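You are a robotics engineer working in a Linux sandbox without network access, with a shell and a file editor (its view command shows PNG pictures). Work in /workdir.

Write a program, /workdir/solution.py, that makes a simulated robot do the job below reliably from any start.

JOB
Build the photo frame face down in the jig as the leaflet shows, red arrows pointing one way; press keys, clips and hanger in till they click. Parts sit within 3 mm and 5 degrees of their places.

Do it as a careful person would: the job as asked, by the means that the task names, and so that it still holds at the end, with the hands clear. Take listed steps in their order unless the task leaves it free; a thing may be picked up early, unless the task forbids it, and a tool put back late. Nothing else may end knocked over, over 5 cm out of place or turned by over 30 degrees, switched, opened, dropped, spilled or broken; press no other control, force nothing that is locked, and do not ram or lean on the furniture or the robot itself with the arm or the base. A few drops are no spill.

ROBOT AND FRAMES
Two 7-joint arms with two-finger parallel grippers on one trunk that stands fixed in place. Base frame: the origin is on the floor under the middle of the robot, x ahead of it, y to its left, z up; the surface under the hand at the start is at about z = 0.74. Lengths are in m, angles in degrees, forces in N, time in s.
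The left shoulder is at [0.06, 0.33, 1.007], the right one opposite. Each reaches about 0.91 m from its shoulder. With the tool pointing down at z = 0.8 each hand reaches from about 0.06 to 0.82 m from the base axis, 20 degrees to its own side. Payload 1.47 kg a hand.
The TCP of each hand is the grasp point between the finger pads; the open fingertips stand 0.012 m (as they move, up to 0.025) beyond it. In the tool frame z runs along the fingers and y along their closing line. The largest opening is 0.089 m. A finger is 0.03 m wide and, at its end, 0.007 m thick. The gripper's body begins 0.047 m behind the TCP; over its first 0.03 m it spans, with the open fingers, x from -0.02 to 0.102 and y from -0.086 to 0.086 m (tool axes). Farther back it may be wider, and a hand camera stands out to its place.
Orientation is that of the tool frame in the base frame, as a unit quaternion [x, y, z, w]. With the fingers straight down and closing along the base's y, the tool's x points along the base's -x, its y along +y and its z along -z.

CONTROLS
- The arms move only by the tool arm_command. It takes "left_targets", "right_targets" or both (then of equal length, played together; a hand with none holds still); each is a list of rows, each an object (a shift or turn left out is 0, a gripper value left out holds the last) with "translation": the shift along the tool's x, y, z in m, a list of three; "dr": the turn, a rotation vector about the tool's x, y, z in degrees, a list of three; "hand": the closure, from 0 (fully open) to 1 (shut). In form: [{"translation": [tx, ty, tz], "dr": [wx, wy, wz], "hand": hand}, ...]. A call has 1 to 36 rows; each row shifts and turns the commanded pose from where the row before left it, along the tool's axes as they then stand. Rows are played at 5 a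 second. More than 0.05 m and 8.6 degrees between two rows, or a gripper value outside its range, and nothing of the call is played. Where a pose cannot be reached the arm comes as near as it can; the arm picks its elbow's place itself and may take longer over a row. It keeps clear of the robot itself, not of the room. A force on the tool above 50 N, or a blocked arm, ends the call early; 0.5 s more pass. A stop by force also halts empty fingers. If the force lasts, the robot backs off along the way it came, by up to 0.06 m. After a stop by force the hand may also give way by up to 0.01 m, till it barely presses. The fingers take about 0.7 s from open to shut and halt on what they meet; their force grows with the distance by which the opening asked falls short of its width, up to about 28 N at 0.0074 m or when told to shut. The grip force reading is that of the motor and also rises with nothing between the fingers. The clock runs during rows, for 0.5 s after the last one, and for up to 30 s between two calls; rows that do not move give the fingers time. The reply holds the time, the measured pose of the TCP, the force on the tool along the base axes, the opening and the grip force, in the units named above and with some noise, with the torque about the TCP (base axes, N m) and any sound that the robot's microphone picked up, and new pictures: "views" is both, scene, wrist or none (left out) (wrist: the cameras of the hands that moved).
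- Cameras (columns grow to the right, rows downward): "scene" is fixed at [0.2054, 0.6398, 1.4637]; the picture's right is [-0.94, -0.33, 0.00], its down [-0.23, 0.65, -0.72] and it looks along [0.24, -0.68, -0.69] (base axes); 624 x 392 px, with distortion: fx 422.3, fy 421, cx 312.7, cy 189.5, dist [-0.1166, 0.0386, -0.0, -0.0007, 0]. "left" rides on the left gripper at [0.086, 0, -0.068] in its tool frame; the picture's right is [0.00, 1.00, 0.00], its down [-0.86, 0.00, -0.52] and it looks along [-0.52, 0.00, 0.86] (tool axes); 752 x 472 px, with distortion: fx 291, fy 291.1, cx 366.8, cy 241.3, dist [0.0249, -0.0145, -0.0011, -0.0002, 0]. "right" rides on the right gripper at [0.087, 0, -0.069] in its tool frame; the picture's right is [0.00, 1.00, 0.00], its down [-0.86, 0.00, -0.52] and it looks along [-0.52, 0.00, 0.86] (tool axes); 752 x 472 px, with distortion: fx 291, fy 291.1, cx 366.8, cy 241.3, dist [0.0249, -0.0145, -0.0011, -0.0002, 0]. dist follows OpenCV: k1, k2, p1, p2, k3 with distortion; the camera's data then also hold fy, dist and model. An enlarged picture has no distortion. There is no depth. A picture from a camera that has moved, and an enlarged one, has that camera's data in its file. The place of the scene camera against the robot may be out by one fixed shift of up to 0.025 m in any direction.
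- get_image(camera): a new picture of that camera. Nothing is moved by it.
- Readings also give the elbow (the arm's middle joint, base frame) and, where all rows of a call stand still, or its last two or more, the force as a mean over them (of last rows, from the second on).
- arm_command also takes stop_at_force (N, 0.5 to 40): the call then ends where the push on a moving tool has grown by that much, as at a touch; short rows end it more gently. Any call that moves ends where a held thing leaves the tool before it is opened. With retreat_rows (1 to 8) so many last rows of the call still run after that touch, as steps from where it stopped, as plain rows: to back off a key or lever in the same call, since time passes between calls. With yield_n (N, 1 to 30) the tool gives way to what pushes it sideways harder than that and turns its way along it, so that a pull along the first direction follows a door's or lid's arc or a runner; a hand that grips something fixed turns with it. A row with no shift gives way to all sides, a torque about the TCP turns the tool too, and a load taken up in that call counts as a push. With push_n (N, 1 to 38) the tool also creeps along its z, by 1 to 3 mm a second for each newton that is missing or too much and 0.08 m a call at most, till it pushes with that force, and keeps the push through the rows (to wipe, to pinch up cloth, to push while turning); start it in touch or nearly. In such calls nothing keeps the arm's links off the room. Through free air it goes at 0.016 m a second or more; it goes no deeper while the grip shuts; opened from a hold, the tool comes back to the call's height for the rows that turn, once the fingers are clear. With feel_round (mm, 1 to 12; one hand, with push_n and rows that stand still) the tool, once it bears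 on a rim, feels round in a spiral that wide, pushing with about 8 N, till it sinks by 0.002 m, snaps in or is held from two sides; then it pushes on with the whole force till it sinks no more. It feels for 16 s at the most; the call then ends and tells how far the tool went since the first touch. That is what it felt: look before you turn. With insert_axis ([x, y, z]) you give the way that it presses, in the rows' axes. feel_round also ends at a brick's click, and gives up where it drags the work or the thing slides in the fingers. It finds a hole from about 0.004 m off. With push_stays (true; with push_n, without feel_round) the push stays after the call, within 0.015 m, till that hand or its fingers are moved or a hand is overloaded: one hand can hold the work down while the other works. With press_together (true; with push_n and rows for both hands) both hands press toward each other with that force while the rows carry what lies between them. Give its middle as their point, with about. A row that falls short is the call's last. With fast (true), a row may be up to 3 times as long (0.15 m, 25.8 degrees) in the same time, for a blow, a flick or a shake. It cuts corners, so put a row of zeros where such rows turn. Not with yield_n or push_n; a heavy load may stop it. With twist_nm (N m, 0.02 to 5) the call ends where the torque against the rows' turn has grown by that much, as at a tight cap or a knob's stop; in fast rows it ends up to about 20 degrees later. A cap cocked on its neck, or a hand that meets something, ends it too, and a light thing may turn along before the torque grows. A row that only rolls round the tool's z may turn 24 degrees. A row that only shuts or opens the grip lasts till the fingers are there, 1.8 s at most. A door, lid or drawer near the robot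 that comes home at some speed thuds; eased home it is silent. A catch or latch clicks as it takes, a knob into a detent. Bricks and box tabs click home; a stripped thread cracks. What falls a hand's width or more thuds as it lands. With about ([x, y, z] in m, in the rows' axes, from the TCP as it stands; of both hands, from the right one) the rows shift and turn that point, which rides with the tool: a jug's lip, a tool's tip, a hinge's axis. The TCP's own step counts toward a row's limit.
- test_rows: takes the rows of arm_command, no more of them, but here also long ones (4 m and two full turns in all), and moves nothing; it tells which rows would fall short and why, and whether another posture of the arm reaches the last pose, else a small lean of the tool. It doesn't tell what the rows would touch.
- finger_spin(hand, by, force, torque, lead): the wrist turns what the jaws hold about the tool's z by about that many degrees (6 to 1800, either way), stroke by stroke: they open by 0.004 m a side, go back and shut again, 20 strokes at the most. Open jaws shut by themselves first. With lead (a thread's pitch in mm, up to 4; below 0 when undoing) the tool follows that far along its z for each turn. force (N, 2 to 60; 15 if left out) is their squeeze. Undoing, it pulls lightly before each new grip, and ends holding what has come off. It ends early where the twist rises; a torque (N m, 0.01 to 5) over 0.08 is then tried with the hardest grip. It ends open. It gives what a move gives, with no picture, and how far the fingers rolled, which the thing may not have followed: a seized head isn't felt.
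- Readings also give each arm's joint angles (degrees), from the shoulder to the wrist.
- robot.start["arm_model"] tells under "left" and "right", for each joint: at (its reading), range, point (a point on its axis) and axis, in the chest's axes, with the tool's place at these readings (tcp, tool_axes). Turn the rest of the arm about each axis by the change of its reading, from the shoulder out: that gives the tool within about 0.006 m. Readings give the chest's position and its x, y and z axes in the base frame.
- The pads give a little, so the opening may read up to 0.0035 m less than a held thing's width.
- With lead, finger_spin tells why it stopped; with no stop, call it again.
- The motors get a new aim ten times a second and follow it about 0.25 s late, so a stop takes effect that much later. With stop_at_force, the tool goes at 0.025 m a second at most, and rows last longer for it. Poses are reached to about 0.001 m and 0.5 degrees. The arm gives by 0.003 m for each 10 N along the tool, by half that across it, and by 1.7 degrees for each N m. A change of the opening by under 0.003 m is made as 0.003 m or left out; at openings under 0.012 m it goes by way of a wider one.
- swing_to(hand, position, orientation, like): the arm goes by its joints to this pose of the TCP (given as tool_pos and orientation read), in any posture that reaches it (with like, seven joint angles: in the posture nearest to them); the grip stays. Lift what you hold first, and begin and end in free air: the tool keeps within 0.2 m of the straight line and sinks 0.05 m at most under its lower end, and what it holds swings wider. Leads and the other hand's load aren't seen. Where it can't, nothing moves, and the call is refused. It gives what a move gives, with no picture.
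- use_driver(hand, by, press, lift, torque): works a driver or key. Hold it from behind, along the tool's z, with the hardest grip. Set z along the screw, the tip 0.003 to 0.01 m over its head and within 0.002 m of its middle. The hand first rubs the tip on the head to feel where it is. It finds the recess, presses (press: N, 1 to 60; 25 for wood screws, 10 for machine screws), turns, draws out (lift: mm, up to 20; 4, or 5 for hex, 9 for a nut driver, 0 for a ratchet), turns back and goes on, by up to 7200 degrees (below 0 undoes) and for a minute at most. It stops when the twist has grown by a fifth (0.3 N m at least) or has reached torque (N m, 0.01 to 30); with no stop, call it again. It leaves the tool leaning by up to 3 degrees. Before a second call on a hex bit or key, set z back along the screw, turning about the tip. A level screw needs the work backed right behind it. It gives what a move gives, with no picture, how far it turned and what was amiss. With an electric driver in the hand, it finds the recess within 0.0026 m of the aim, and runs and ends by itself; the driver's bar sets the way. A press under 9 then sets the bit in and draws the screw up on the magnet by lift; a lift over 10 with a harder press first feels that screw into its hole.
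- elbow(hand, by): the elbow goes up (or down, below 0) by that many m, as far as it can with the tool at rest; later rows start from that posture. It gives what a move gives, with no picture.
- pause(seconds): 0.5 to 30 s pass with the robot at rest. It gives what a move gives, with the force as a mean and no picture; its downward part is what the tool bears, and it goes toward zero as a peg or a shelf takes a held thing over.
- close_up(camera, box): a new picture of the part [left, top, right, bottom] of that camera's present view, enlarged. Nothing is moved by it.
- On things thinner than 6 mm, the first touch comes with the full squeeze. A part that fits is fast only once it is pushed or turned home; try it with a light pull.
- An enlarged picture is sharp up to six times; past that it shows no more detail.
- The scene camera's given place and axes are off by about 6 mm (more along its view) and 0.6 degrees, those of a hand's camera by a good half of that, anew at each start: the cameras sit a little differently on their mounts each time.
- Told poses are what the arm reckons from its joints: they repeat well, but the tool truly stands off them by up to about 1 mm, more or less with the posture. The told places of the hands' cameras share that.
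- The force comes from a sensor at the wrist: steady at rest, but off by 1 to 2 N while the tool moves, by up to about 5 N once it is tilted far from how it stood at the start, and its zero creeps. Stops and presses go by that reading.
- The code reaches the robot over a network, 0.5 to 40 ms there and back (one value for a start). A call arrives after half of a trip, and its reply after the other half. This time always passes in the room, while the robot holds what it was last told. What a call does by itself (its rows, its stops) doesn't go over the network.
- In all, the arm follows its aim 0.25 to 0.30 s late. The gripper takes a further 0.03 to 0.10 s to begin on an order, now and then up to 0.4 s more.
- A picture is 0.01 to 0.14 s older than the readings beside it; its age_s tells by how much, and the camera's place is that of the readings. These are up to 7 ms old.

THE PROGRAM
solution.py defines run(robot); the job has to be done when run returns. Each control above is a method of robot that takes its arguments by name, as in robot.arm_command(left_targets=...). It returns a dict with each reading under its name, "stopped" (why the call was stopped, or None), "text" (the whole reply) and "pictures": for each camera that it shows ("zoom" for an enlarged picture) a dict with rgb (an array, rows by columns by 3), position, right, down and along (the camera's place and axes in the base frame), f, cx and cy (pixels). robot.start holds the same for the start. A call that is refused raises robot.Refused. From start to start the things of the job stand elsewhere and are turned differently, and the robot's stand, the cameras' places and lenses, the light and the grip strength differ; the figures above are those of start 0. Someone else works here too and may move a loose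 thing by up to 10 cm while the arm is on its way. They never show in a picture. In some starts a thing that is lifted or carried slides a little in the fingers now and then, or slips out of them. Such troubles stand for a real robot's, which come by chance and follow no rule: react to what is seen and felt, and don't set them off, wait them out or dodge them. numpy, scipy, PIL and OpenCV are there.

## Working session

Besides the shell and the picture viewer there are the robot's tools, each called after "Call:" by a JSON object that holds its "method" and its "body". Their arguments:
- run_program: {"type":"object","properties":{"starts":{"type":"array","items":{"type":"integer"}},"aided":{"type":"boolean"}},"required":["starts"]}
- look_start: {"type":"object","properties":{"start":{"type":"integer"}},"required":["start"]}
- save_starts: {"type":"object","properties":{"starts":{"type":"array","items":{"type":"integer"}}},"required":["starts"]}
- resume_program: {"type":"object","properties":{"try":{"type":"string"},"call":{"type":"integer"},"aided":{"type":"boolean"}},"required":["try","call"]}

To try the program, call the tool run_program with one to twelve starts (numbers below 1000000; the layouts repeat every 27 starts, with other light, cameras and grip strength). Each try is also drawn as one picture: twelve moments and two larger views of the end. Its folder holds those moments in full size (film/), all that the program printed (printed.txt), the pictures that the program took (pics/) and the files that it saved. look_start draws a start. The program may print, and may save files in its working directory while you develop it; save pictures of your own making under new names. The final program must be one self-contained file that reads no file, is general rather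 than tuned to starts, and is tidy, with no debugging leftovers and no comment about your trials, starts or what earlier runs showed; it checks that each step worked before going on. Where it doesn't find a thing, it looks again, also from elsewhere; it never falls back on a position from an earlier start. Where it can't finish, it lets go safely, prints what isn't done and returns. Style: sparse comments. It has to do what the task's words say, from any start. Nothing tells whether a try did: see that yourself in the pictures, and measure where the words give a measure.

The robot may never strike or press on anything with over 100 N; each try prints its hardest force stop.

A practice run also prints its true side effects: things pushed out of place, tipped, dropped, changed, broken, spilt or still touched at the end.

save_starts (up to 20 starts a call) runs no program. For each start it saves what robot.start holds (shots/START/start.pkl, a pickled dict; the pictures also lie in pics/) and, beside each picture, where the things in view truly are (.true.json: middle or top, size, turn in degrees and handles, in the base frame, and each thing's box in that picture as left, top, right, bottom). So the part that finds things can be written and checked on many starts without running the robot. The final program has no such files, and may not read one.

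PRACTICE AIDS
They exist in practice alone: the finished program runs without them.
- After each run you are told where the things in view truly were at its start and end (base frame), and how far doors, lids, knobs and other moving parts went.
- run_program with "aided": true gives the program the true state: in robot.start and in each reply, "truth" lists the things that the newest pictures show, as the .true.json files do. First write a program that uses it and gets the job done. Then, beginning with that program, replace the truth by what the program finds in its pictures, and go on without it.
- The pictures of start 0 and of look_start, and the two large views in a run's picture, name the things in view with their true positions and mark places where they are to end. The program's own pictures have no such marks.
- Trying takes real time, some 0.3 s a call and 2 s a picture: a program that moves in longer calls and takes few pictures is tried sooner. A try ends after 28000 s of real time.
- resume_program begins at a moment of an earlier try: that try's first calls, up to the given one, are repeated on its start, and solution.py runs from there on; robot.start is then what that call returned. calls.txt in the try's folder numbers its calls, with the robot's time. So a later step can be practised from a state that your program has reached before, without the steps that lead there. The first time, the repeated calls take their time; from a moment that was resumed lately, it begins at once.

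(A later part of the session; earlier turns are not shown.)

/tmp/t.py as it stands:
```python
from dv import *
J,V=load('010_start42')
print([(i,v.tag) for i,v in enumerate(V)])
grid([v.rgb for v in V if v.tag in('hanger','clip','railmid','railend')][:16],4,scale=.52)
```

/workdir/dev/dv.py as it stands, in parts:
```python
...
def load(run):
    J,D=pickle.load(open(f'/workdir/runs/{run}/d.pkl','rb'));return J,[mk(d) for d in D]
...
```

```bash
cd /workdir && cat src/a_base.py src/b_vision.py
```

```text
"""Builds the photo frame in its jig: rails, keys, glass, photo, back, clips, hanger."""
import functools
import itertools

import cv2
import numpy as np
from scipy import ndimage
from scipy.optimize import least_squares
from scipy.spatial import ConvexHull
from scipy.spatial.distance import cdist
from scipy.spatial.transform import Rotation

MM = 0.001
EX, EY, EZ = np.eye(3)


class Failed(Exception):
    """A step did not work; the caller may look again and retry."""


# ---------------------------------------------------------------- geometry

def unit(v):
    v = np.asarray(v, float)
    return v / (np.linalg.norm(v, axis=-1, keepdims=True) + 1e-12)


def norm(v):
    return np.linalg.norm(v, axis=-1)


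def expm(v):
    return cv2.Rodrigues(np.array(v, float))[0]


def logm(R):
    return Rotation.from_matrix(R[:3, :3]).as_rotvec()


def turn(axis, degrees):
    return expm(unit(axis) * np.radians(degrees))


def pose(R=None, p=(0, 0, 0)):
    T = np.eye(4)
    if R is not None:
        T[:3, :3] = R
    T[:3, 3] = p
    return T


def inv(T):
    return pose(T[:3, :3].T, -T[:3, :3].T @ T[:3, 3])


def apply(T, P):
    return np.asarray(P, float) @ T[:3, :3].T + T[:3, 3]


def shifted(T, d):
    return pose(T[:3, :3], T[:3, 3] + d)


def raised(T, dz):
    return shifted(T, EZ * dz)


def backed(T, d):
    return shifted(T, -T[:3, 2] * d)


def turned(T, R, about):
    return pose(R @ T[:3, :3], about + R @ (T[:3, 3] - about))


def axes(y, z):
    z = unit(z)
    x = unit(np.cross(y, z))
    return np.column_stack([x, np.cross(z, x), z])


def angle(A, B):
    return np.degrees(np.arccos(np.clip((np.sum(A[:3, :3] * B[:3, :3]) - 1) / 2, -1, 1)))


def heading(v):
    return np.degrees(np.arctan2(v[1], v[0]))


def wrap(degrees):
    return (degrees + 180) % 360 - 180


def between(A, B, s):
    R = A[:3, :3] @ expm(s * logm(A[:3, :3].T @ B[:3, :3]))
    return pose(R, A[:3, 3] + s * (B[:3, 3] - A[:3, 3]))


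def downward(camera_side):
    """Fingers straight down, the camera toward the given heading."""
    return turn(EZ, camera_side) @ np.diag([1.0, -1.0, -1.0])
# ---------------------------------------------------------------- pictures and model fitting

def camera_pose(pic):
    U, _, V = np.linalg.svd(np.column_stack([pic["right"], pic["down"], pic["along"]]))
    return pose(U @ V, pic["position"])


def sample(image, uv):
    flat = np.asarray(uv, np.float32).reshape(-1, 2)
    if not len(flat):
        return np.zeros(np.shape(uv)[:-1] + image.shape[2:], image.dtype)
    grid = np.resize(flat, (-(-len(flat) // 512), 512, 2))
    out = cv2.remap(image, grid, None, cv2.INTER_LINEAR, borderMode=cv2.BORDER_REPLICATE)
    return out.reshape((-1,) + image.shape[2:])[:len(flat)].reshape(np.shape(uv)[:-1] + image.shape[2:])


def disc(radius):
    return cv2.getStructuringElement(cv2.MORPH_ELLIPSE, (2 * int(radius) + 1,) * 2)


class View:
    """An undistorted picture, its camera's pose, and the pixels that the robot hides."""

    def __init__(self, pic, C, tool=None, gap=None):
        self.f, self.c = pic["f"], np.array([pic["cx"], pic["cy"]])
        self.rgb = np.ascontiguousarray(pic["rgb"])
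        if pic.get("dist") is not None:
            K = np.array([[self.f, 0, self.c[0]], [0, pic.get("fy", self.f), self.c[1]], [0, 0, 1]])
            plain = K.copy()
            plain[1, 1] = self.f
            maps = cv2.initUndistortRectifyMap(K, np.array(pic["dist"], float), None, plain,
                                               self.rgb.shape[1::-1], cv2.CV_32FC1)
            self.rgb = cv2.remap(self.rgb, *maps, cv2.INTER_CUBIC, borderMode=cv2.BORDER_REPLICATE)
        self.C, self.tool, self.gap = C, tool, gap
        self.hidden = np.ones(self.rgb.shape[:2], np.uint8)
        self.hidden[5:-5, 5:-5] = 0
        self._smooth = None

    @property
    def eye(self):
        return self.C[:3, 3]

    @property
    def smooth(self):
        if self._smooth is None:
            self._smooth = cv2.GaussianBlur(self.rgb.astype(np.float32), (0, 0), 0.9)
        return self._smooth

    def local(self, P):
        return (np.asarray(P, float) - self.eye) @ self.C[:3, :3]

    def project(self, P):
        d = self.local(P)
        return d[..., :2] / np.maximum(d[..., 2:], 0.005) * self.f + self.c

    def ray(self, uv):
        d = (np.asarray(uv, float) - self.c) / self.f
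        return unit(np.concatenate([d, np.ones_like(d[..., :1])], -1) @ self.C[:3, :3].T)

    def on_level(self, uv, z):
        d = self.ray(uv)
        return self.eye + d * (z - self.eye[2]) / np.minimum(d[..., 2:], -1e-3)

    def pixels_per_mm(self, P):
        return self.f * MM / max(self.local(P)[2], 0.02)

    def shows(self, uv):
        return sample(self.hidden, np.round(np.clip(uv, -10, 2000))) == 0

    def mask(self, pieces):
        out = np.zeros(self.rgb.shape[:2], np.uint8)
        for P in pieces:
            if self.local(P)[:, 2].max() > 0.01:
                hull = cv2.convexHull(np.clip(self.project(P), -2e4, 2e4).astype(np.float32))
                cv2.fillConvexPoly(out, np.round(hull * 8).astype(np.int32), 1, shift=3)
        return out

    def hide(self, pieces, grow=3):
        self.hidden |= cv2.dilate(self.mask(pieces), disc(grow))
        return self


def along_segments(view, T, A, B, spacing):
    """Points on the model's segments A-B, with the picture's normals to their right."""
    a, b = view.project(apply(T, A)), view.project(apply(T, B))
    length = np.minimum(norm(b - a), 3000) + 1e-9
    ends = np.cumsum(length)
    at = np.arange(spacing / 2, ends[-1], spacing) if len(ends) else np.zeros(0)
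    k = np.searchsorted(ends, at)
    s = (1 - (ends[k] - at) / length[k])[:, None]
    d = unit(b - a)[k]
    return A[k] + s * (B[k] - A[k]), np.column_stack([d[:, 1], -d[:, 0]])


class Wire:
    """Straight edges that show as a change of colour."""
    shade = None

    def __init__(self, segments):
        self.segments = np.asarray(segments, float)

    def outline(self, view, T, spacing=5):
        return along_segments(view, T, self.segments[:, 0], self.segments[:, 1], spacing)


class Solid:
    """A union of convex pieces, known by its silhouette."""

    def __init__(self, pieces, shade=None):
        hulls = [ConvexHull(P) for P in pieces]
        self.pieces = [h.points[h.vertices] for h in hulls]
        self.planes = [np.unique(h.equations.round(7), axis=0) for h in hulls]
        self.points = np.vstack(self.pieces)
        self.shade = shade

    def placed(self, T):
        return [apply(T, P) for P in self.pieces]

    def outline(self, view, T, spacing=5):
        rims = []
        for P in self.pieces:
            uv = view.project(apply(T, P))
            k = cv2.convexHull(uv.astype(np.float32), returnPoints=False)[:, 0]
            rims.append((P[k], uv[k]))
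        X, n = along_segments(view, T, np.vstack([P for P, _ in rims]),
                              np.vstack([np.roll(P, -1, 0) for P, _ in rims]), spacing)
        beyond = view.project(apply(T, X)) + 1.5 * n
        free = np.ones(len(X), bool)
        for _, uv in rims:
            d = np.roll(uv, -1, 0) - uv
            normals = np.column_stack([d[:, 1], -d[:, 0]])
            free &= (beyond @ normals.T - np.sum(uv * normals, 1)).max(1) > 0
        return X[free], n[free]


def ring(points):
    points = np.asarray(points, float)
    return np.stack([points, np.roll(points, -1, 0)], 1)


def prism(outline, low, high):
    """All in mm."""
    return np.array([[x, y, z] for x, y in outline for z in (low, high)]) * MM


def block(x, y, z):
    return prism(itertools.product(x, y), *z)


def ramp(v, low, high):
    return np.clip((v - low) / (high - low), 0, 1)


def brassiness(rgb):
    r, g, b = np.moveaxis(np.asarray(rgb, np.float32) + 4, -1, 0)
    return ramp((g - b) / g, 0.35, 0.55) * ramp(g / r, 0.69, 0.76) * ramp(r / g, 0.93, 1.03)


def find_edges(view, uv, n, reach, shade):
    """Offset along each normal of the likeliest edge, and how distinct it is (0 to 1)."""
    steps = np.arange(-int(np.ceil(reach)) - 3, int(np.ceil(reach)) + 4)
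    line = uv[:, None] + steps[None, :, None] * n[:, None]
    side = np.column_stack([-n[:, 1], n[:, 0]])[:, None]
    colour = sum(sample(view.smooth, line + k * side) for k in (-1.5, 0, 1.5)) / 3
    slope = norm(colour[:, 2:] - colour[:, :-2])
    inner, outer = colour[:, :-6], colour[:, 6:]
    before, mid, after = slope[:, 1:-3], slope[:, 2:-2], slope[:, 3:-1]
    contrast = (mid - 2.5) / (norm(colour[:, 3:-3]) + 40)
    if shade == "dark":
        contrast = contrast * (0.25 + 0.75 * ramp(outer.max(2) / (inner.max(2) + 1), 0.85, 1.05))
        contrast = contrast * (1 - 0.8 * ramp(np.ptp(inner, axis=2), 22, 50))
    elif shade == "brass":
        contrast = contrast * (1 - 0.7 * brassiness(outer)) * (0.4 + 0.6 * brassiness(inner))
    strength = np.clip(contrast, 0, None) / (np.abs(contrast) + 0.04) * ((mid >= before) & (mid >= after))
    k = np.argmax(strength * (1 - 0.35 * (steps[3:-3] / (reach + 1)) ** 2), 1)
    i = np.arange(len(k))
    bend = np.minimum(before[i, k] - 2 * mid[i, k] + after[i, k], -1e-6)
    return steps[3:-3][k] + np.clip((before[i, k] - after[i, k]) / (2 * bend), -0.5, 0.5), strength[i, k]


def visible_outline(model, view, T, spacing=5):
    X, n = model.outline(view, T, spacing)
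    P = apply(T, X)
    uv = view.project(P)
    seen = view.shows(uv)
    return P[seen], uv[seen], n[seen]


def support(model, views, T, within=1.5):
    """Share of the model's outline that lies on edges of the pictures."""
    hits = []
    for view, pose_in_view in zip(views, T if isinstance(T, list) else [T] * len(views)):
        _, uv, n = visible_outline(model, view, pose_in_view)
        if len(uv):
            offset, strength = find_edges(view, uv, n, within + 1, model.shade)
            hits.append(ramp(strength, 0.1, 0.45) * (1 - ramp(np.abs(offset), within, within + 1.5)))
    return sum(h.sum() for h in hits) / max(sum(len(h) for h in hits), 20)


def fit(model, views, T, sigma, reaches=(8, 5, 3, 2, 2), frame=None, slack=0.2, within=1.5):
    """Move the pose T until the model lies on the pictures' edges; gives pose and support.

    sigma tells how far T may be off: mm along, then degrees about the axes of frame.
    slack is how far (mm) each picture's camera may be off against the others.
    """
    start, T = T, T.copy()
    F = np.eye(3) if frame is None else frame[:3, :3]
    loose = slack if len(views) > 1 else 1e-4
    prior = 1 / np.r_[np.array(sigma[:3]) * MM, np.radians(sigma[3:]), [loose * MM] * (2 * len(views))] ** 2
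    shifts = np.zeros((len(views), 2))
    for reach in reaches:
        off = np.r_[(T[:3, 3] - start[:3, 3]) @ F, logm(T[:3, :3] @ start[:3, :3].T) @ F, shifts.ravel()]
        rows, offsets, weights = [], [], []
        for k, view in enumerate(views):
            P, uv, n = visible_outline(model, view, shifted(T, view.C[:3, :2] @ shifts[k]))
            if not len(P):
                continue
            offset, strength = find_edges(view, uv, n, reach, model.shade)
            d = view.local(P)
            g = np.column_stack([n, -np.sum(n * d[:, :2], 1) / d[:, 2]]) * view.f / d[:, 2:]
            J = np.zeros((len(P), len(prior)))
            J[:, 6 + 2 * k:8 + 2 * k] = g[:, :2]
            g = g @ view.C[:3, :3].T
            J[:, :3], J[:, 3:6] = g @ F, np.cross(P - T[:3, 3], g) @ F
            rows.append(J)
            offsets.append(offset)
            weights.append(strength ** 2)
        if not rows:
            return start, 0.0
        J, r, strength = np.vstack(rows), np.concatenate(offsets), np.concatenate(weights)
        x = np.zeros(len(prior))
        for scale in (reach, reach / 2, reach / 3, reach / 4):
            w = strength / (1 + ((r - J @ x) / max(scale, 0.7)) ** 2) ** 1.5 / max(1, reach / 3)
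            x = np.linalg.solve((J.T * w) @ J + np.diag(prior), J.T @ (w * r) - prior * off)
        T = pose(expm(F @ x[3:6]) @ T[:3, :3], T[:3, 3] + F @ x[:3])
        shifts += x[6:].reshape(-1, 2)
    return T, support(model, views, [shifted(T, v.C[:3, :2] @ s) for v, s in zip(views, shifts)], within)
```

```bash
cd /workdir && cat src/c_arm.py dev/build.py dev/e5.py dev/e6.py
```

```text
# ---------------------------------------------------------------- gripper and obstacles

OPEN = 0.0889
HALF_FINGER = 0.015
CAMERA_AXES = axes((-0.856, 0, -0.517), (-0.517, 0, 0.856))
CAMERA_PLACE = {"left": (0.0867, 0, -0.0695), "right": (0.0867, 0, -0.0687)}


def fingertip(gap):
    """How far the fingertips stand beyond the TCP; the fingers swing on 55 mm links."""
    return np.sqrt(0.055 ** 2 - (gap / 2 - 0.009) ** 2) - 0.0302


def closure(gap):
    return float(np.clip(1 - gap / OPEN, 0, 1))


def finger_blocks(gap):
    g, t = gap / 2 / MM, fingertip(gap) / MM
    one = [block((-16, 16), (g, g + 7), (t - 41, t)),
           block((-9, 9), (g, g + 14), (t - 48, t - 12)),
           block((-14, 14), (g + 3, g + 19), (t - 55, t - 38)),
           block((-9, 9), (g + 5, g + 33), (t - 68, t - 52)),
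           block((-10, 10), (15, max(57, g + 42)), (-90, t - 56))]
    return [P * [1, side, 1] for P in one for side in (1, -1)]


def hand_blocks(gap):
    return finger_blocks(gap) + [block((-37, 37), (-52, 52), (-150, -47)),
                                 block((-61, -35), (-20, 20), (-120, -80)),
                                 block((72, 114), (-17, 17), (-100, -58)),
                                 block((35, 90), (-10, 10), (-150, -85))]


def skin(P, step):
    """Points on the faces of an upright block."""
    low, high = P.min(0), P.max(0)
    grid = np.stack(np.meshgrid(*[np.linspace(a, b, int(np.ceil((b - a) / step)) + 1)
                                  for a, b in zip(low, high)]), -1).reshape(-1, 3)
    return grid[(np.isclose(grid, low) | np.isclose(grid, high)).any(1)]


@functools.lru_cache(maxsize=200)
def _hand_skin(gap, fine):
    blocks = hand_blocks(gap)
    points = [skin(P, 0.011 if fine else 0.025) for P in blocks]
    if fine:
        tips = np.vstack([skin(P, 0.0025) for P in blocks[:2]])
        points.append(tips[tips[:, 2] > fingertip(gap) - 0.016])
    return np.vstack(points)


def hand_skin(gap, fine=False):
    return _hand_skin(round(float(gap), 3), fine)


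class Boxes:
    """Named obstacles."""

    def __init__(self):
        self.named = {}
        self._all = None

    def put(self, name, T, pieces):
        self.named[name] = [(T @ pose(None, (P.min(0) + P.max(0)) / 2), np.ptp(P, axis=0) / 2) for P in pieces]
        self._all = None
        return self

    def drop(self, name):
        self.named.pop(name, None)
        self._all = None

    def without(self, *names):
        rest = Boxes()
        rest.named = {k: v for k, v in self.named.items() if k not in names}
        return rest

    def corners(self):
        signs = np.array(list(itertools.product((-1, 1), repeat=3)))
        return [apply(T, signs * half) for boxes in self.named.values() for T, half in boxes]

    def distance(self, P, horizon=0.1):
        """Signed distance of each point to the nearest box, at most horizon."""
        if not self.named:
            return np.full(len(P), horizon)
        if self._all is None:
            boxes = [b for group in self.named.values() for b in group]
            T, half = np.array([b[0] for b in boxes]), np.array([b[1] for b in boxes])
            self._all = T[:, :3, :3], T[:, :3, 3], half, np.einsum("nij,nj->ni", np.abs(T[:, :3, :3]), half)
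        R, centre, half, extent = self._all
        near = ((centre - extent < P.max(0) + horizon) & (centre + extent > P.min(0) - horizon)).all(1)
        if not near.any():
            return np.full(len(P), horizon)
        d = np.abs((P[None] - centre[near, None]) @ R[near]) - half[near, None]
        return np.minimum((norm(np.maximum(d, 0)) + np.minimum(d.max(2), 0)).min(0), horizon)


class FingerEdges:
    """Edges of the hand's own fingers, by which its camera's true mount is found."""
    shade = "dark"
    ONE = np.array([[[10, 0, -0.85], [-10, 0, -0.95]], [[-14.5, 0, -5], [-14.45, 0, -18]],
                    [[16.1, 6.95, -9], [16.1, 6.95, -4]], [[16.1, 6, -2.1], [16.1, 3, -2.1]]]) * MM

    def outline(self, view, T, spacing=5):
        one = self.ONE + [0, view.gap / 2, fingertip(view.gap) + 0.00016]
        both = np.vstack([one, one[:, ::-1] * [1, -1, 1]])
        X, n = along_segments(view, T, both[:, 0], both[:, 1], spacing / 2)
        inside = X * [0, 1, 0] + [0, 0, 0.008] + np.sign(X * EY) * 0.0035 * np.where(X[:, :1] > 0.0155, -1, 1)
        inside[X[:, 0] > 0.0155, 0] = 0.016
        inside[:, 2] = fingertip(view.gap) - 0.012
        away = view.project(apply(T, X)) - view.project(apply(T, inside))
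        return X, n * np.sign(np.sum(away * n, 1))[:, None]


# ---------------------------------------------------------------- one arm

def subdivide(path, step, degrees):
    out = []
    for A, B in zip(path, path[1:]):
        n = int(max(1, np.ceil(max(norm(A[:3, 3] - B[:3, 3]) / step, angle(A, B) / degrees) - 1e-6)))
        out += [between(A, B, (i + 1) / n) for i in range(n)]
    return out


def sweep(A, B, extra_roll=0):
    """Poses from A to B that lean by the shortest way and roll about the tool's z."""
    pivot = np.cross(A[:3, 2], B[:3, 2])
    lean = unit(pivot) * np.arctan2(norm(pivot), A[:3, 2] @ B[:3, 2])
    rest = (expm(lean) @ A[:3, :3]).T @ B[:3, :3]
    roll = heading(rest[:, 0])
    roll -= extra_roll * np.sign(roll)
    n = int(np.ceil(max(abs(roll), np.degrees(norm(lean)), 1) / 30))
    return [pose(expm(s * lean) @ A[:3, :3] @ turn(EZ, s * roll), A[:3, 3] + s * (B[:3, 3] - A[:3, 3]))
            for s in np.linspace(0, 1, n + 1)]


class Arm:
    RADII = np.array([0.06] * 3 + [0.06] * 6 + [0.052, 0.048, 0.044, 0.044])

    def __init__(self, robot, name, room):
        self.robot, self.name, self.room = robot, name, room
        self.side = 1 if name == "left" else -1
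        self.other = None
        start = robot.start
        model = start["arm_model"][name]
        chest = pose(axes(*np.array(start["chest axes"])[1:]), start["chest position"])
        self.joint_axes = unit(model["axis"]) @ chest[:3, :3].T
        self.joint_points = apply(chest, model["point"])
        self.model_q = np.array(model["at"], float)
        self.model_T = chest @ pose(axes(*np.array(model["tool_axes"])[1:]), model["tcp"])
        self.low, self.high = np.array(model["range"], float).T
        self.shoulder = self.joint_points[0]
        self.mount = pose(CAMERA_AXES, CAMERA_PLACE[name])
        self.true_mount = self.mount
        self.lens = start["pictures"][name]
        self.load = None
        self.read(start)
        self.aim = self.T

    def read(self, reply):
        def value(key):
            return np.array(reply[f"{self.name}_{key}"], float)
        self.T = pose(Rotation.from_quat(value("orientation")).as_matrix(), value("tool_pos"))
        self.q, self.force, self.torque = value("joint angles"), value("wrist_force"), value("wrist_torque")
        self.gap = float(value("finger_gap"))

    # ---- kinematics

    def chain(self, q):
        """Tool pose, Jacobian and joint points at the joint angles q."""
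        R, p = np.eye(3), np.zeros(3)
        A, P = np.empty((7, 3)), np.empty((7, 3))
        for i, a in enumerate(np.radians(q - self.model_q)):
            A[i], P[i] = R @ self.joint_axes[i], R @ self.joint_points[i] + p
            R = R @ expm(self.joint_axes[i] * a)
            p = P[i] - R @ self.joint_points[i]
        T = pose(R, p) @ self.model_T
        return T, np.vstack([np.cross(A, T[:3, 3] - P).T, A.T]), P

    def converge(self, q, goal, rounds, tidy=False):
        """Least-motion steps to the goal, as the arm takes them; tidy also brings the elbow up."""
        for i in range(rounds + 1):
            T, J, _ = self.chain(q)
            e = np.r_[goal[:3, 3] - T[:3, 3], cv2.Rodrigues(goal[:3, :3] @ T[:3, :3].T)[0][:, 0]]
            pulling = tidy and i < rounds - 6
            if norm(e[:3]) < 4e-4 and norm(e[3:]) < 3e-3 and not pulling:
                return q
            gain = J.T @ np.linalg.inv(J @ J.T + 1e-4 * np.eye(6))
            dq = np.degrees(gain @ e)
            if pulling:
                wish = np.clip(q, self.low + 25, self.high - 25) - q
                wish[2] -= 0.5 * q[2]
                dq += 0.5 * (wish - gain @ (J @ wish))
            q = q + dq * min(1, 25 / (np.abs(dq).max() + 1e-9))
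            if tidy:
                q[6] = wrap(q[6])
        return None

    def margin(self, q):
        return min((q - self.low).min(), (self.high - q).min())

    def strain(self, q):
        """How awkward a posture is: near the joints' ends, stretched out, or with a low elbow."""
        _, J, P = self.chain(q)
        out = unit(P[4] - P[0])
        bend, top = [unit(v - out * (v @ out)) for v in (P[3] - P[0], EZ)]
        return (ramp(-self.margin(q), -30, 0) ** 2 + ramp(norm(P[4] - P[0]), 0.6, 0.65) ** 2
                + ramp(-np.linalg.svd(J, compute_uv=False)[-1], -0.06, 0) ** 2 + 1.5 * (1 - bend @ top))

    def sound(self, q):
        return q is not None and self.margin(q) > 2 and q[3] > 36

    def balls(self, q):
        """Centres of the balls (RADII) that cover the arm's links."""
        T, _, P = self.chain(q)
        return np.vstack([np.linspace(P[0], P[3], 4)[:3], np.linspace(P[3], P[4], 7)[:6], P[4], P[6],
                          apply(T, [[0, 0, -0.245], [0, 0, -0.2]])])

    def postures(self, T):
        """Sound joint angles for the pose T, the least awkward first."""
        wrist = backed(T, 0.247)[:3, 3] - self.shoulder
        if norm(wrist) > 0.725:
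            return []
        found = []
        for roll, pitch in ((0, 60), (70, 70), (-70, 70)):
            seed = np.array([-self.side * heading(wrist), 10, 0, 100, roll, pitch, 0])
            twist = heading((self.chain(seed)[0][:3, :3].T @ T[:3, :3])[:, 0])
            seed[6] = -self.side * twist
            q = self.converge(seed, T, 24, tidy=True)
            if self.sound(q) and all(np.abs(q - known).max() > 20 for known in found) and self.clear_of_base(q, T):
                found.append(q)
            if found and T[2, 2] < -0.9:
                break
        return sorted(found, key=self.strain)

    def clear_of_base(self, q, T):
        balls = self.balls(q)
        column = self.shoulder - np.outer([0.07, 0.14, 0.21], EZ)
        fixed = np.vstack([column, column * [1, -1, 1], balls[:3]])
        points = apply(T, hand_skin(0.04))
        return cdist(points, fixed).min() > 0.085 and cdist(balls[9:], fixed).min() > 0.125

    def clear(self, q, T, gap, spacing):
        """Do hand, load and links keep their distance from the room and the other arm?"""
        points = apply(T, hand_skin(gap) if self.load is None else np.vstack([hand_skin(gap), self.load]))
        balls, other = self.balls(q), self.other
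        if self.room.distance(points, 0.03).min() < spacing or not self.clear_of_base(q, T):
            return False
        if (self.room.distance(balls[3:]) - self.RADII[3:]).min() < 0.005:
            return False
        theirs = other.balls(other.q)
        their_hand = Boxes().put("hand", other.T, hand_blocks(other.gap))
        return ((cdist(balls, theirs) - self.RADII - self.RADII[:, None]).min() > 0.015
                and (cdist(points, theirs) - self.RADII).min() > 0.015
                and (their_hand.distance(balls) - self.RADII).min() > 0.015
                and their_hand.distance(points, 0.03).min() > spacing)

    def rehearse(self, q, path, gap=None, spacing=0.008):
        """Joint angles after the path, or None; with a gap, also looks for collisions."""
        for T in subdivide(path, 0.025, 10):
            q = self.converge(q, T, 5)
            if not self.sound(q) or (gap is not None and not self.clear(q, T, gap, spacing)):
                return None
        return q

    def posture_for(self, path):
        """A posture at the path's first pose from which the arm can follow all of it."""
        return next((q for q in self.postures(path[0]) if self.rehearse(q, path) is not None), None)

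    # ---- motion

    def play(self, poses, gaps=None, **options):
        rows = []
        for i, T in enumerate(poses):
            step = inv(poses[i - 1] if i else self.aim) @ T
            rows.append({"translation": step[:3, 3].tolist(), "dr": np.degrees(logm(step)).tolist()})
            if gaps is not None:
                rows[-1]["hand"] = closure(gaps[i])
        reply = self.robot.arm_command(**{self.name + "_targets": rows}, **options)
        self.read(reply)
        self.other.read(reply)
        self.aim = poses[-1]
        if reply["stopped"] or "push_n" in options or norm(self.T[:3, 3] - self.aim[:3, 3]) > 0.004:
            self.aim = pose(self.aim[:3, :3], self.T[:3, 3])
        if angle(self.T, self.aim) > 1.2:
            self.aim = pose(self.T[:3, :3], self.aim[:3, 3])
        return reply

    def follow(self, path, gap=None, step=0.03, degrees=7.5, still=0):
        poses = subdivide([self.aim] + list(path), step, degrees)
        poses = [between(self.aim, poses[0], 0.4)] + poses[:-1] + [between(([self.aim] + poses)[-2], poses[-1], 0.7)]
        poses += [path[-1]] * (1 + still)
        for i in range(0, len(poses), 36):
            part = poses[i:i + 36]
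            reply = self.play(part, None if gap is None else [gap] * len(part))
            if reply["stopped"]:
                raise Failed(f"{self.name} arm stopped: {reply['stopped']}")
            if norm(self.T[:3, 3] - part[-1][:3, 3]) > 0.012:
                raise Failed(f"{self.name} arm fell short")

    def settle(self, T, tolerance=0.0004, tries=4):
        """Take out what the joints' friction leaves between the tool and the pose T."""
        for i in range(tries):
            miss = T[:3, 3] - self.T[:3, 3]
            if norm(miss) < tolerance and angle(T, self.T) < 0.35:
                return
            R = self.aim[:3, :3] if angle(T, self.T) < 0.35 else T[:3, :3] @ self.T[:3, :3].T @ self.aim[:3, :3]
            self.play([pose(R, self.aim[:3, 3] + miss * (1 if norm(miss) > 0.0015 else 0.6))])

    def set_gap(self, gap, rows=2):
        self.play([self.aim] * rows, [gap] * rows)

    def rest(self, seconds=0.5):
        self.read(self.robot.pause(seconds=seconds))

    def touch(self, way, force, step=0.001):
        """Go along the vector way until the push has grown by force; tells whether it has."""
        poses = subdivide([self.aim, shifted(self.aim, way)], max(step, norm(way) / 36), 8)
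        return bool(self.play(poses, stop_at_force=force)["stopped"])

    def routes(self, A, B):
        top = max(A[2, 3], B[2, 3])
        for extra_roll in (0, 360):
            yield sweep(A, B, extra_roll)
        for lift, inward in ((0.0, 0), (0.05, 0), (0.06, 0.08), (0.14, 0), (0.14, 0.12)):
            ends = [shifted(T, [-inward * (T[0, 3] > 0.42), 0, top + lift - T[2, 3]]) for T in (A, B)]
            for extra_roll in (0, 360):
                yield [A] + sweep(*ends, extra_roll) + [B]

    def travel(self, T, then=(), gap=None, step=0.04):
        """Go through free air to T, arriving in a posture from which the poses in then can follow."""
        onward = [T] + list(then)
        best = self.posture_for(onward)
        if best is None:
            raise Failed(f"{self.name} arm cannot reach {T[:3, 3].round(3)}")
        wide = max(self.gap, gap or 0)
        points = hand_skin(wide) if self.load is None else np.vstack([hand_skin(wide), self.load])
        at_ends = min(self.room.distance(apply(E, points), 0.03).min() for E in (self.aim, T))
        spacing = min(0.015, at_ends - 0.002)
        fallback = None
        for route in self.routes(self.aim, T):
            q = self.rehearse(self.q, route)
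            if q is None or self.rehearse(q, onward) is None or self.rehearse(self.q, route, wide, spacing) is None:
                continue
            if self.strain(q) < self.strain(best) + (0.3 if self.load is None else 0.8):
                return self.follow(route[1:], gap, step)
            fallback = fallback or route
        if self.swing(T, best, wide, spacing):
            return self.follow([T], gap, step)
        if fallback is None:
            raise Failed(f"{self.name} arm finds no way to {T[:3, 3].round(3)}")
        self.follow(fallback[1:], gap, step)

    def swing(self, T, goal, gap, spacing):
        """Change posture high above the bench and end above T."""
        for level, inward in ((0.88, 0), (0.95, 0), (0.95, 0.1), (1.05, 0.05), (1.12, 0.15)):
            A, B = [shifted(E, [-inward * (E[0, 3] > 0.42), 0, max(0, level - E[2, 3])]) for E in (self.aim, T)]
            qa, qb = self.rehearse(self.q, [self.aim, A], gap, spacing), self.rehearse(goal, [T, B], gap, spacing)
            if qa is None or qb is None:
                continue
            if all(self.clear(q, self.chain(q)[0], gap, 0.025) for q in np.linspace(qa, qb, 24)):
                self.follow([A])
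                try:
                    reply = self.robot.swing_to(hand=self.name, position=B[:3, 3].tolist(), like=qb.tolist(),
                                                orientation=Rotation.from_matrix(B[:3, :3]).as_quat().tolist())
                except self.robot.Refused:
                    continue
                self.read(reply)
                self.aim = B if norm(self.T[:3, 3] - B[:3, 3]) < 0.003 else self.T
                if reply["stopped"]:
                    raise Failed(f"{self.name} arm stopped: {reply['stopped']}")
                return True
        return False

    # ---- its camera

    def view_of(self, pic):
        tool = camera_pose(pic) @ inv(self.mount)
        return View(pic, tool @ self.true_mount, tool, self.gap)

    def hide_robot(self, view, grow=3):
        view.hide([apply(view.tool, P) for P in finger_blocks(self.gap)], grow)
        return view.hide([apply(self.other.T, P) for P in hand_blocks(self.other.gap)], grow + view.f / 200)

    def look(self):
        return self.hide_robot(self.view_of(self.robot.get_image(camera=self.name)["pictures"][self.name]))

    def zoom(self, P, span, bare=False):
        """An enlarged picture, at least span metres high, round the point P."""
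        d = apply(inv(self.T @ self.true_mount), P)
        size = np.array(self.lens["rgb"].shape[1::-1])
        times = np.clip(size[1] * d[2] ** 2 / (self.lens["f"] * span * norm(d)), 1.05, 6)
        half = size / times / 2
        middle = np.clip(d[:2] / d[2] * self.lens["f"] + [self.lens["cx"], self.lens["cy"]], half, size - half)
        box = [int(round(v)) for v in (*(middle - half), *(middle + half))]
        view = self.view_of(self.robot.close_up(camera=self.name, box=box)["pictures"]["zoom"])
        return view if bare else self.hide_robot(view)

    def eye_pose(self, P, sight, distance, camera_side, slant=20):
        """Tool pose whose camera sees P along sight, the fingers slant degrees off that line."""
        sight = unit(sight)
        R = axes(np.cross(sight, turn(EZ, camera_side)[:, 0]), sight) @ turn(EY, slant)
        return pose(R, P - sight * distance - R @ self.true_mount[:3, 3])

    def calibrate(self):
        """Find how the camera truly sits on the hand, from the open fingers in its picture."""
        views = []
        for side in (1, -1):
            tip = apply(self.T, [0.002, side * (self.gap / 2 + 0.002), fingertip(self.gap) - 0.004])
            view = self.zoom(tip, 0.038, bare=True)
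            view.C = self.mount
            views.append(view)
        edges, best = FingerEdges(), (None, 0)
        for shift in sorted(itertools.product((0, -3, 3, -6, 6), repeat=3), key=norm):
            T, _ = fit(edges, views, pose(None, np.array(shift) * MM), (5, 5, 5, 0.2, 0.2, 0.2), (30, 20, 12), slack=1e-3)
            found = fit(edges, views, T, (2, 2, 2, 0.4, 0.4, 0.4), (8, 4, 2, 2), slack=1e-3, within=1)
            best = max(best, found, key=lambda f: f[1])
            if best[1] > 0.85:
                break
        if best[1] < 0.6:
            raise Failed(f"the {self.name} camera does not see its fingers")
        self.true_mount = inv(best[0]) @ self.mount
        return best[1]
import sys,glob
s='\n\n'.join(open(f).read() for f in sorted(glob.glob('/workdir/src/*.py')))
for e in sys.argv[1:]: s+='\n\n'+open(f'/workdir/dev/{e}.py').read()
compile(s,'solution.py','exec')
open('/workdir/solution.py','w').write(s)
open('/workdir/dev/lib.py','w').write('\n\n'.join(open(f).read() for f in sorted(glob.glob('/workdir/src/*.py'))))
import pickle,time
np.set_printoptions(precision=2,suppress=True,linewidth=200)
def setup(robot):
    room=Boxes();L=Arm(robot,'left',room);R=Arm(robot,'right',room);L.other=R;R.other=L
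    J=np.array([t for t in robot.start['truth'] if t['name']=='mounted photo'][0]['centre'])+[.045,.215,-.026]
    room.put('t',pose(None,J),[block((-900,900),(-1500,1500),(-100,27)),block((190,500),(-250,250),(0,100)),block((230,500),(-250,250),(0,300))])
    park=lambda A:A.travel(pose(downward(-A.side*120),[0.33,A.side*0.45,1.0]))
    park(R)
    for A in (L,R):
        A.travel(pose(downward(-A.side*165),J+[-.03,0,.06]));A.rest()
        t=time.time();print(A.name,A.calibrate(),(inv(A.mount)@A.true_mount)[:3,3]*1000,np.degrees(logm(inv(A.mount)@A.true_mount)),time.time()-t)
        if A is L: park(A)
    return L,R,J,park
DATA=[]
def shoot(A,P,span,tag,dirs=((0,0),),dist=.15):
    for az,el in dirs:
        s=turn(EZ,az)@turn(EY,-el)@-EZ
        c=[A.eye_pose(P,s,d,cs,sl) for d in (dist,dist+.05) for sl in (20,0,35) for cs in (az+180,az+120,az-120,az+60,az-60,az)]
        for T in c:
            q=A.postures(T)
            if q and A.clear(q[0],T,OPEN,.012):
                try: A.travel(T)
                except Failed as e: print(tag,e);continue
                A.rest();v=A.zoom(P,span);v._smooth=None;DATA.append(dict(tag=tag,P=P,arm=A.name,T=A.T,**v.__dict__));break
        else: print('no view',tag,az,el)
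def run(robot):
    L,R,J,park=setup(robot)
    try:
        D3=((0,0),(0,35),(90,35))
        for s in ((1,1),(1,-1),(-1,-1),(-1,1)): shoot(R,J+[s[0]*.11,s[1]*.08,.012],.075,'jig',D3,.17)
        shoot(R,J+[-.14,-.21,.01],.13,'holder',D3,.2)
        shoot(R,J+[-.14,-.37,.01],.07,'holder2',D3)
        shoot(R,J+[.085,-.215,.02],.13,'glass',D3,.2)
        shoot(R,J+[-.045,-.215,.02],.13,'photo',((0,0),(0,55),(90,50)),.22)
        shoot(R,J+[.025,-.37,.02],.17,'back',((0,0),(0,60),(90,65)),.22)
        for t in robot.start['truth']:
            if t['name']=='toothed brass hanger': shoot(R,np.array(t['centre']),.045,'hanger',((0,0),(0,45),(90,45),(-90,45),(45,55)))
        shoot(R,np.array([.258,-.059,.745]),.035,'clip',((0,0),(0,45),(90,45),(-90,45),(45,60),(135,45)))
        park(R)
        shoot(L,np.array([.343,.262,.755]),.035,'key',((0,0),(0,45),(-90,45)))
        shoot(L,np.array([.455,.205,.765]),.04,'railmid',((0,0),(90,45),(-90,45)))
        shoot(L,np.array([.395,.205,.762]),.06,'railend',((0,0),(45,50),(-45,40)))
        shoot(L,np.array([.515,.205,.762]),.06,'railend',((0,0),(90,40)))
    finally: pickle.dump((J,DATA),open('d.pkl','wb'))
```

```bash
cd /workdir && cat dev/dv.py dev/t.py dev/truth.py dev/mont.py; ls shots/0 shots/0/pics; python3 -c "
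import json;d=json.load(open('shots/0/pics/000_scene.true.json'));print(json.dumps(d)[:5000])"
```

```text
import sys,pickle;sys.path.insert(0,'/workdir/dev')
from lib import *
np.set_printoptions(precision=2,suppress=True,linewidth=200)
def mk(d):
    v=View.__new__(View);v.__dict__.update(d);return v
def load(run):
    J,D=pickle.load(open(f'/workdir/runs/{run}/d.pkl','rb'));return J,[mk(d) for d in D]
def grid(ims,cols=3,out='/tmp/m.png',scale=1):
    ims=[cv2.resize(i,None,fx=scale,fy=scale,interpolation=cv2.INTER_AREA) for i in ims]
    h=max(i.shape[0] for i in ims);w=max(i.shape[1] for i in ims)
    ims=[np.pad(i,((0,h-i.shape[0]),(0,w-i.shape[1]),(0,0))) for i in ims]
    while len(ims)%cols: ims.append(ims[0]*0)
    cv2.imwrite(out,np.vstack([np.hstack(ims[k:k+cols]) for k in range(0,len(ims),cols)])[...,::-1])
def draw(v,model=None,T=None,im=None,col=(255,0,0),gamma=1):
    im=((v.rgb/255.)**gamma*255).astype('u1') if im is None else im
    if model is not None:
        for u in visible_outline(model,v,T)[1]: cv2.circle(im,tuple((u*8).round().astype(int)),8,col,-1,cv2.LINE_AA,3)
    return im
def rect(v,O,a,b,ra,rb,ppm,tick=5,gamma=.8):
    A,B=np.meshgrid(np.arange(ra[0],ra[1],1/ppm),np.arange(rb[0],rb[1],1/ppm))
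    im=sample(v.rgb,v.project(O+(A[...,None]*np.array(a)+B[...,None]*np.array(b))*MM));im=((im/255.)**gamma*255).astype('u1')
    o=im.copy()
    for t in range(int(np.ceil(ra[0]/tick))*tick,int(ra[1]),tick):
        x=int(round((t-ra[0])*ppm));cv2.line(o,(x,0),(x,2000),(0,255,255),1)
    for t in range(int(np.ceil(rb[0]/tick))*tick,int(rb[1]),tick):
        x=int(round((t-rb[0])*ppm));cv2.line(o,(0,x),(2000,x),(0,255,255),1)
    im=cv2.addWeighted(im,.75,o,.25,0)
    for t in range(int(np.ceil(ra[0]/tick/2))*tick*2,int(ra[1]),tick*2): cv2.putText(im,str(t),(int((t-ra[0])*ppm)+1,11),0,.4,(255,0,0),1)
    for t in range(int(np.ceil(rb[0]/tick/2))*tick*2,int(rb[1]),tick*2): cv2.putText(im,str(t),(0,int((t-rb[0])*ppm)-1),0,.4,(255,0,0),1)
    return im
def se3(x): return pose(expm(np.radians(x[3:6])),np.array(x[:3])*MM)
def pfit(make,x0,views,solid,reaches=(25,15,8,5,3,2),shade=None,prior=.3):
    x0=np.array(x0,float);n0=len(x0);x=np.r_[x0,np.zeros(2*len(views))]
    for reach in reaches:
        G=make(x[:n0]);W=np.vstack(G) if solid else np.reshape(G,(-1,3));O=[]
        for k,v in enumerate(views):
            sh=v.C[:3,:2]@x[n0+2*k:n0+2*k+2]*MM;uv=v.project(W+sh)
            if solid:
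                E=[];o=0;H=[]
                for P in G:
                    h=cv2.convexHull(uv[o:o+len(P)].astype('f4'),returnPoints=False)[:,0]+o;o+=len(P);E+=list(zip(h,np.roll(h,-1)));H.append(uv[h])
                E=np.array(E)
            else: E=np.arange(len(W)).reshape(-1,2)
            l=norm(uv[E[:,1]]-uv[E[:,0]])+1e-9;e=np.cumsum(l);at=np.arange(2,e[-1],5);j=np.searchsorted(e,at);s=(1-(e[j]-at)/l[j])[:,None]
            a,b=E[j].T;d=unit(uv[b]-uv[a]);n=np.c_[d[:,1],-d[:,0]];u=v.project(W[a]+s*(W[b]-W[a])+sh);ok=v.shows(u)
            if solid:
                for h in H:
                    d=np.roll(h,-1,0)-h;N=np.c_[d[:,1],-d[:,0]];ok&=((u+1.5*n)@N.T-np.sum(h*N,1)).max(1)>0
            if not ok.any(): continue
            o,st=find_edges(v,u[ok],n[ok],reach,shade);O.append((k,v,a[ok],b[ok],s[ok],u[ok]+o[:,None]*n[ok],n[ok],st))
        def f(x):
            G=make(x[:n0]);W=np.vstack(G) if solid else np.reshape(G,(-1,3))
            return np.concatenate([np.sum((v.project(W[a]+s*(W[b]-W[a])+v.C[:3,:2]@x[n0+2*k:n0+2*k+2]*MM)-o)*n,1)*st for k,v,a,b,s,o,n,st in O]+[x[n0:]*8,(x[:n0]-x0)*prior])
        r=least_squares(f,x,loss='cauchy',f_scale=max(reach/4,.6),max_nfev=15);x=r.x
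    print('med',np.median(abs(r.fun)).round(2),'shifts',abs(x[n0:]).max().round(2));return x[:n0]
from dv import *
J,V=load('010_start42')
def jig(x):
    a,b,t,c,h,h2,l1,l2,h0=x[6:]
    s=np.array([[[a+c,l2,h],[a+c,b,h]],[[a+t,l2,h],[a+t,b,h]],[[a,l2,h2],[a,b,h2]],[[a+c,l2,h],[a+t,l2,h]],
      [[l1,b+c,h],[a+t,b+c,h]],[[l1,b+t,h],[a+t,b+t,h]],[[l1,b,h2],[a,b,h2]],[[l1,b+c,h],[l1,b+t,h]],[[a+t,b+c,h],[a+t,b+t,h]],[[132,20,h0],[132,70,h0]],[[30,97,h0],[70,97,h0]]])*MM
    return apply(pose(None,J)@se3(x),np.vstack([s*[i,j,1] for i in(1,-1) for j in(1,-1)]))
x=pfit(jig,[-1,0,0,0,0,0,107.5,82.5,10,3,22,19,77,51,10],V[:12],False,(12,8,5,3,2));print('jig',x)
ims=[draw(V[i],Wire(jig(x)),np.eye(4)) for i in(1,8)]
def rail(x):
    L,w,e,d,c,hy,hr=x[6:];u=np.array([1,1])/2**.5;n=np.array([-1,1])/2**.5;m=np.array([L-18+c,c])
    h=[[L-30,-12],m-u*w,m-u*e+n*d,m+u*e+n*d,m+u*w,[L,18]];h=np.array(h);o=np.vstack([h,h[::-1]*[-1,1]]);a=np.linspace(0,2*np.pi,25)[:-1]
    return apply(pose(None,[.455,.205,.749])@se3(x),np.vstack([ring(np.c_[o,[20]*12]),ring(np.c_[hr*np.cos(a),hy+hr*np.sin(a),[20]*24])])*MM)
x=pfit(rail,[-1,0,0,0,0,0,82,3.3,5.25,8.2,3,-3,1.9],V[41:49],False,(10,5,3,2));print('rail',x)
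def key(x):
    w,e,d,h=x[6:];return [apply(pose(turn(EZ,85-45),[.343,.262,.755])@se3(x),prism([(0,w),(0,-w),(s*d,e),(s*d,-e)],-h,h)) for s in(1,-1)]
x=pfit(key,[-1,0,0,0,0,0,3,5,8,6],V[38:41],True,shade='dark');print('key',x);ims+=[draw(V[39],Solid(key(x)),np.eye(4))]
def arc(r,c,a0,a1,n): a=np.radians(np.linspace(a0,a1,n));return np.c_[r*np.cos(a),r*np.sin(a)]+c
def rbox(X,Y,Z,r):
    o=[]
    for k in range(3):
        R=[np.array(v)+(0 if i==k else np.array([r,-r])) for i,v in enumerate((X,Y,Z))];o.append(block(*R))
    return np.vstack(o)
def clip(x,T0):
    r1,c1,r2,c2,t,fw,f0,f1,fh,rr,pr,pl,pc,pt=x[6:]
    P=[prism(np.vstack([arc(r1,[0,c1],180,360,9),arc(r2,[0,c2],0,180,9)]),0,t),rbox((-fw,fw),(f0,f1),(t,fh),rr),np.vstack([prism(arc(pr,0,0,330,12),-pc,0),prism(arc(pt,0,0,330,12),-pl,-1)])]
    return [apply(T0@se3(x),p) for p in P]
x0=np.array([0,0,0,0,0,0,5.5,0,5.5,15,2,3,-4.5,9,10,.4,1.7,7,5.5,.6]);m=Solid(clip(x0,np.eye(4)),'dark');c=(m.points.min(0)+m.points.max(0))/2
best=max((fit(m,V[32:34],pose(turn(EZ,a)@turn(EY,s*106),[.257,-.059,.745])@pose(None,-c),(2,2,2,10,10,20),(30,20,10,5),within=5) for a in range(0,360,20) for s in(1,-1)),key=lambda f:f[1])
x=pfit(lambda x:clip(x,best[0]),x0,V[32:38],True,(15,8,5,3,2),'dark');print('clip',best[1],x,(best[0]@se3(x))[2]);ims+=[draw(V[i],Solid(clip(x,best[0])),np.eye(4),gamma=.6) for i in (32,33,35,36)]
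def hang(x):
    L,w,t,bl,bw,bh,r=x[6:];return [apply(pose(turn(EZ,93),[.339,-.343,.752])@se3(x),p) for p in (block((-L,L),(-w,w),(0,t)),rbox((-bl,bl),(-bw,bw),(t-.4,bh),r))]
x=pfit(hang,[-1,0,0,0,0,0,23,4.5,1,12,4,7,.3],V[27:32],True);print('hanger',x);ims+=[draw(V[i],Solid(hang(x)),np.eye(4),gamma=.7) for i in (28,31)]
grid(ims,3,scale=.7)
import json,glob
def truth(i):
    d={}
    for f in glob.glob(f'/workdir/shots/{i}/pics/*.true.json'):
        for t in json.load(open(f))['things']:
            d[(t['name'],tuple(t['centre']))]=t
    return [d[k] for k in sorted(d)]
if __name__=='__main__':
    ab={'back clip':'C','bow tie key':'K','long frame rail':'L','short frame rail':'S','mounted photo':'P','photo back':'B','small glass pane':'G','toothed brass hanger':'H'}
    for i in range(27):
        print(i,' '.join('%s(%d,%d,%d|%d,%d)'%(ab.get(t['name'],t['name']),*[round(1000*c) for c in t['centre']],t['yaw'],t['tilt']) for t in truth(i)))
import sys
from PIL import Image, ImageDraw
def mont(files,out,cols=2,rot=False,scale=1.0):
    ims=[Image.open(f).convert('RGB') for f in files]
    if rot: ims=[i.rotate(180) for i in ims]
    ims=[i.resize((int(i.width*scale),int(i.height*scale)),Image.LANCZOS) for i in ims]
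    w=max(i.width for i in ims);h=max(i.height for i in ims)
    rows=(len(ims)+cols-1)//cols
    M=Image.new('RGB',(w*cols,h*rows))
    for k,i in enumerate(ims):
        ImageDraw.Draw(i).text((3,3),'/'.join(files[k].split('/')[-3::2]),fill=(255,255,0))
        M.paste(i,((k%cols)*w,(k//cols)*h))
    M.save(out)
if __name__=='__main__':
    import argparse
    a=argparse.ArgumentParser();a.add_argument('f',nargs='+');a.add_argument('-o',default='/tmp/m.png');a.add_argument('-c',type=int,default=2);a.add_argument('-r',action='store_true');a.add_argument('-s',type=float,default=1.0)
    a=a.parse_args();mont(a.f,a.o,a.c,a.r,a.s)
shots/0:
pics
start.pkl

shots/0/pics:
000_left.json
000_left.png
000_left.true.json
000_right.json
000_right.png
000_right.true.json
000_scene.json
000_scene.png
000_scene.true.json
{"time_s": 0.0, "things": [{"name": "short frame rail", "centre": [0.555, 0.155, 0.759], "size": [0.164, 0.036, 0.02], "yaw": 0.0, "tilt": 0, "foot_top_z": [0.749, 0.769], "box": [196, 221, 265, 253]}, {"name": "long frame rail", "centre": [0.555, 0.083, 0.759], "size": [0.214, 0.036, 0.02], "yaw": 0.0, "tilt": 0, "foot_top_z": [0.749, 0.769], "box": [202, 198, 288, 231]}, {"name": "short frame rail", "centre": [0.555, 0.227, 0.759], "size": [0.164, 0.036, 0.02], "yaw": 0.0, "tilt": 0, "foot_top_z": [0.749, 0.769], "box": [178, 245, 250, 279]}, {"name": "long frame rail", "centre": [0.555, 0.299, 0.759], "size": [0.214, 0.036, 0.02], "yaw": 0.0, "tilt": 0, "foot_top_z": [0.749, 0.769], "box": [148, 267, 245, 313]}, {"name": "small glass pane", "centre": [0.63, -0.297, 0.775], "size": [0.102, 0.152, 0.002], "yaw": 0.0, "tilt": 0, "foot_top_z": [0.774, 0.776], "box": [255, 97, 304, 130]}, {"name": "mounted photo", "centre": [0.5, -0.297, 0.775], "size": [0.102, 0.152,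 0.002], "yaw": 0.0, "tilt": 0, "foot_top_z": [0.774, 0.776], "box": [296, 106, 347, 140]}, {"name": "photo back", "centre": [0.57, -0.452, 0.776], "size": [0.102, 0.152, 0.004], "yaw": -90.0, "tilt": 0, "foot_top_z": [0.774, 0.777], "box": [288, 79, 345, 103]}, {"name": "bow tie key", "centre": [0.511, 0.342, 0.755], "size": [0.018, 0.018, 0.012], "yaw": -149.0, "tilt": 0, "foot_top_z": [0.749, 0.761], "box": [204, 307, 215, 318]}, {"name": "back clip", "centre": [0.334, 0.028, 0.745], "size": [0.011, 0.026, 0.017], "yaw": 136.0, "tilt": 106, "foot_top_z": [0.736, 0.754], "box": [341, 218, 352, 227]}, {"name": "bow tie key", "centre": [0.377, 0.052, 0.755], "size": [0.018, 0.018, 0.012], "yaw": 134.0, "tilt": 0, "foot_top_z": [0.749, 0.761], "box": [323, 218, 329, 227]}, {"name": "back clip", "centre": [0.334, -0.396, 0.745], "size": [0.011, 0.026, 0.017], "yaw": -170.0, "tilt": 106, "foot_top_z": [0.736, 0.754]}, {"name": "bow tie key", "centre": [0.379, 0.261, 0.755], "size": [0.018, 0.018, 0.012], "yaw": -180.0, "tilt": 0, "foot_top_z": [0.749, 0.761], "box": [287, 293, 295, 304]}, {"name": "back clip", "centre": [0.426, -0.48, 0.754], "size": [0.011, 0.026, 0.017], "yaw": 168.0, "tilt": 106, "foot_top_z": [0.745, 0.763]}, {"name": "bow tie key", "centre": [0.407, 0.323, 0.755], "size": [0.018, 0.018, 0.012], "yaw": -90.0, "tilt": 0, "foot_top_z": [0.749, 0.761], "box": [259, 316, 270, 326]}, {"name": "back clip", "centre": [0.485, -0.458, 0.754], "size": [0.011, 0.026, 0.017], "yaw": -148.0, "tilt": 106, "foot_top_z": [0.745, 0.763]}, {"name": "toothed brass hanger", "centre": [0.663, -0.413, 0.754], "size": [0.046, 0.009, 0.01], "yaw": 42.0, "tilt": 0, "foot_top_z": [0.749, 0.759], "box": [278, 95, 292, 100]}]}
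```

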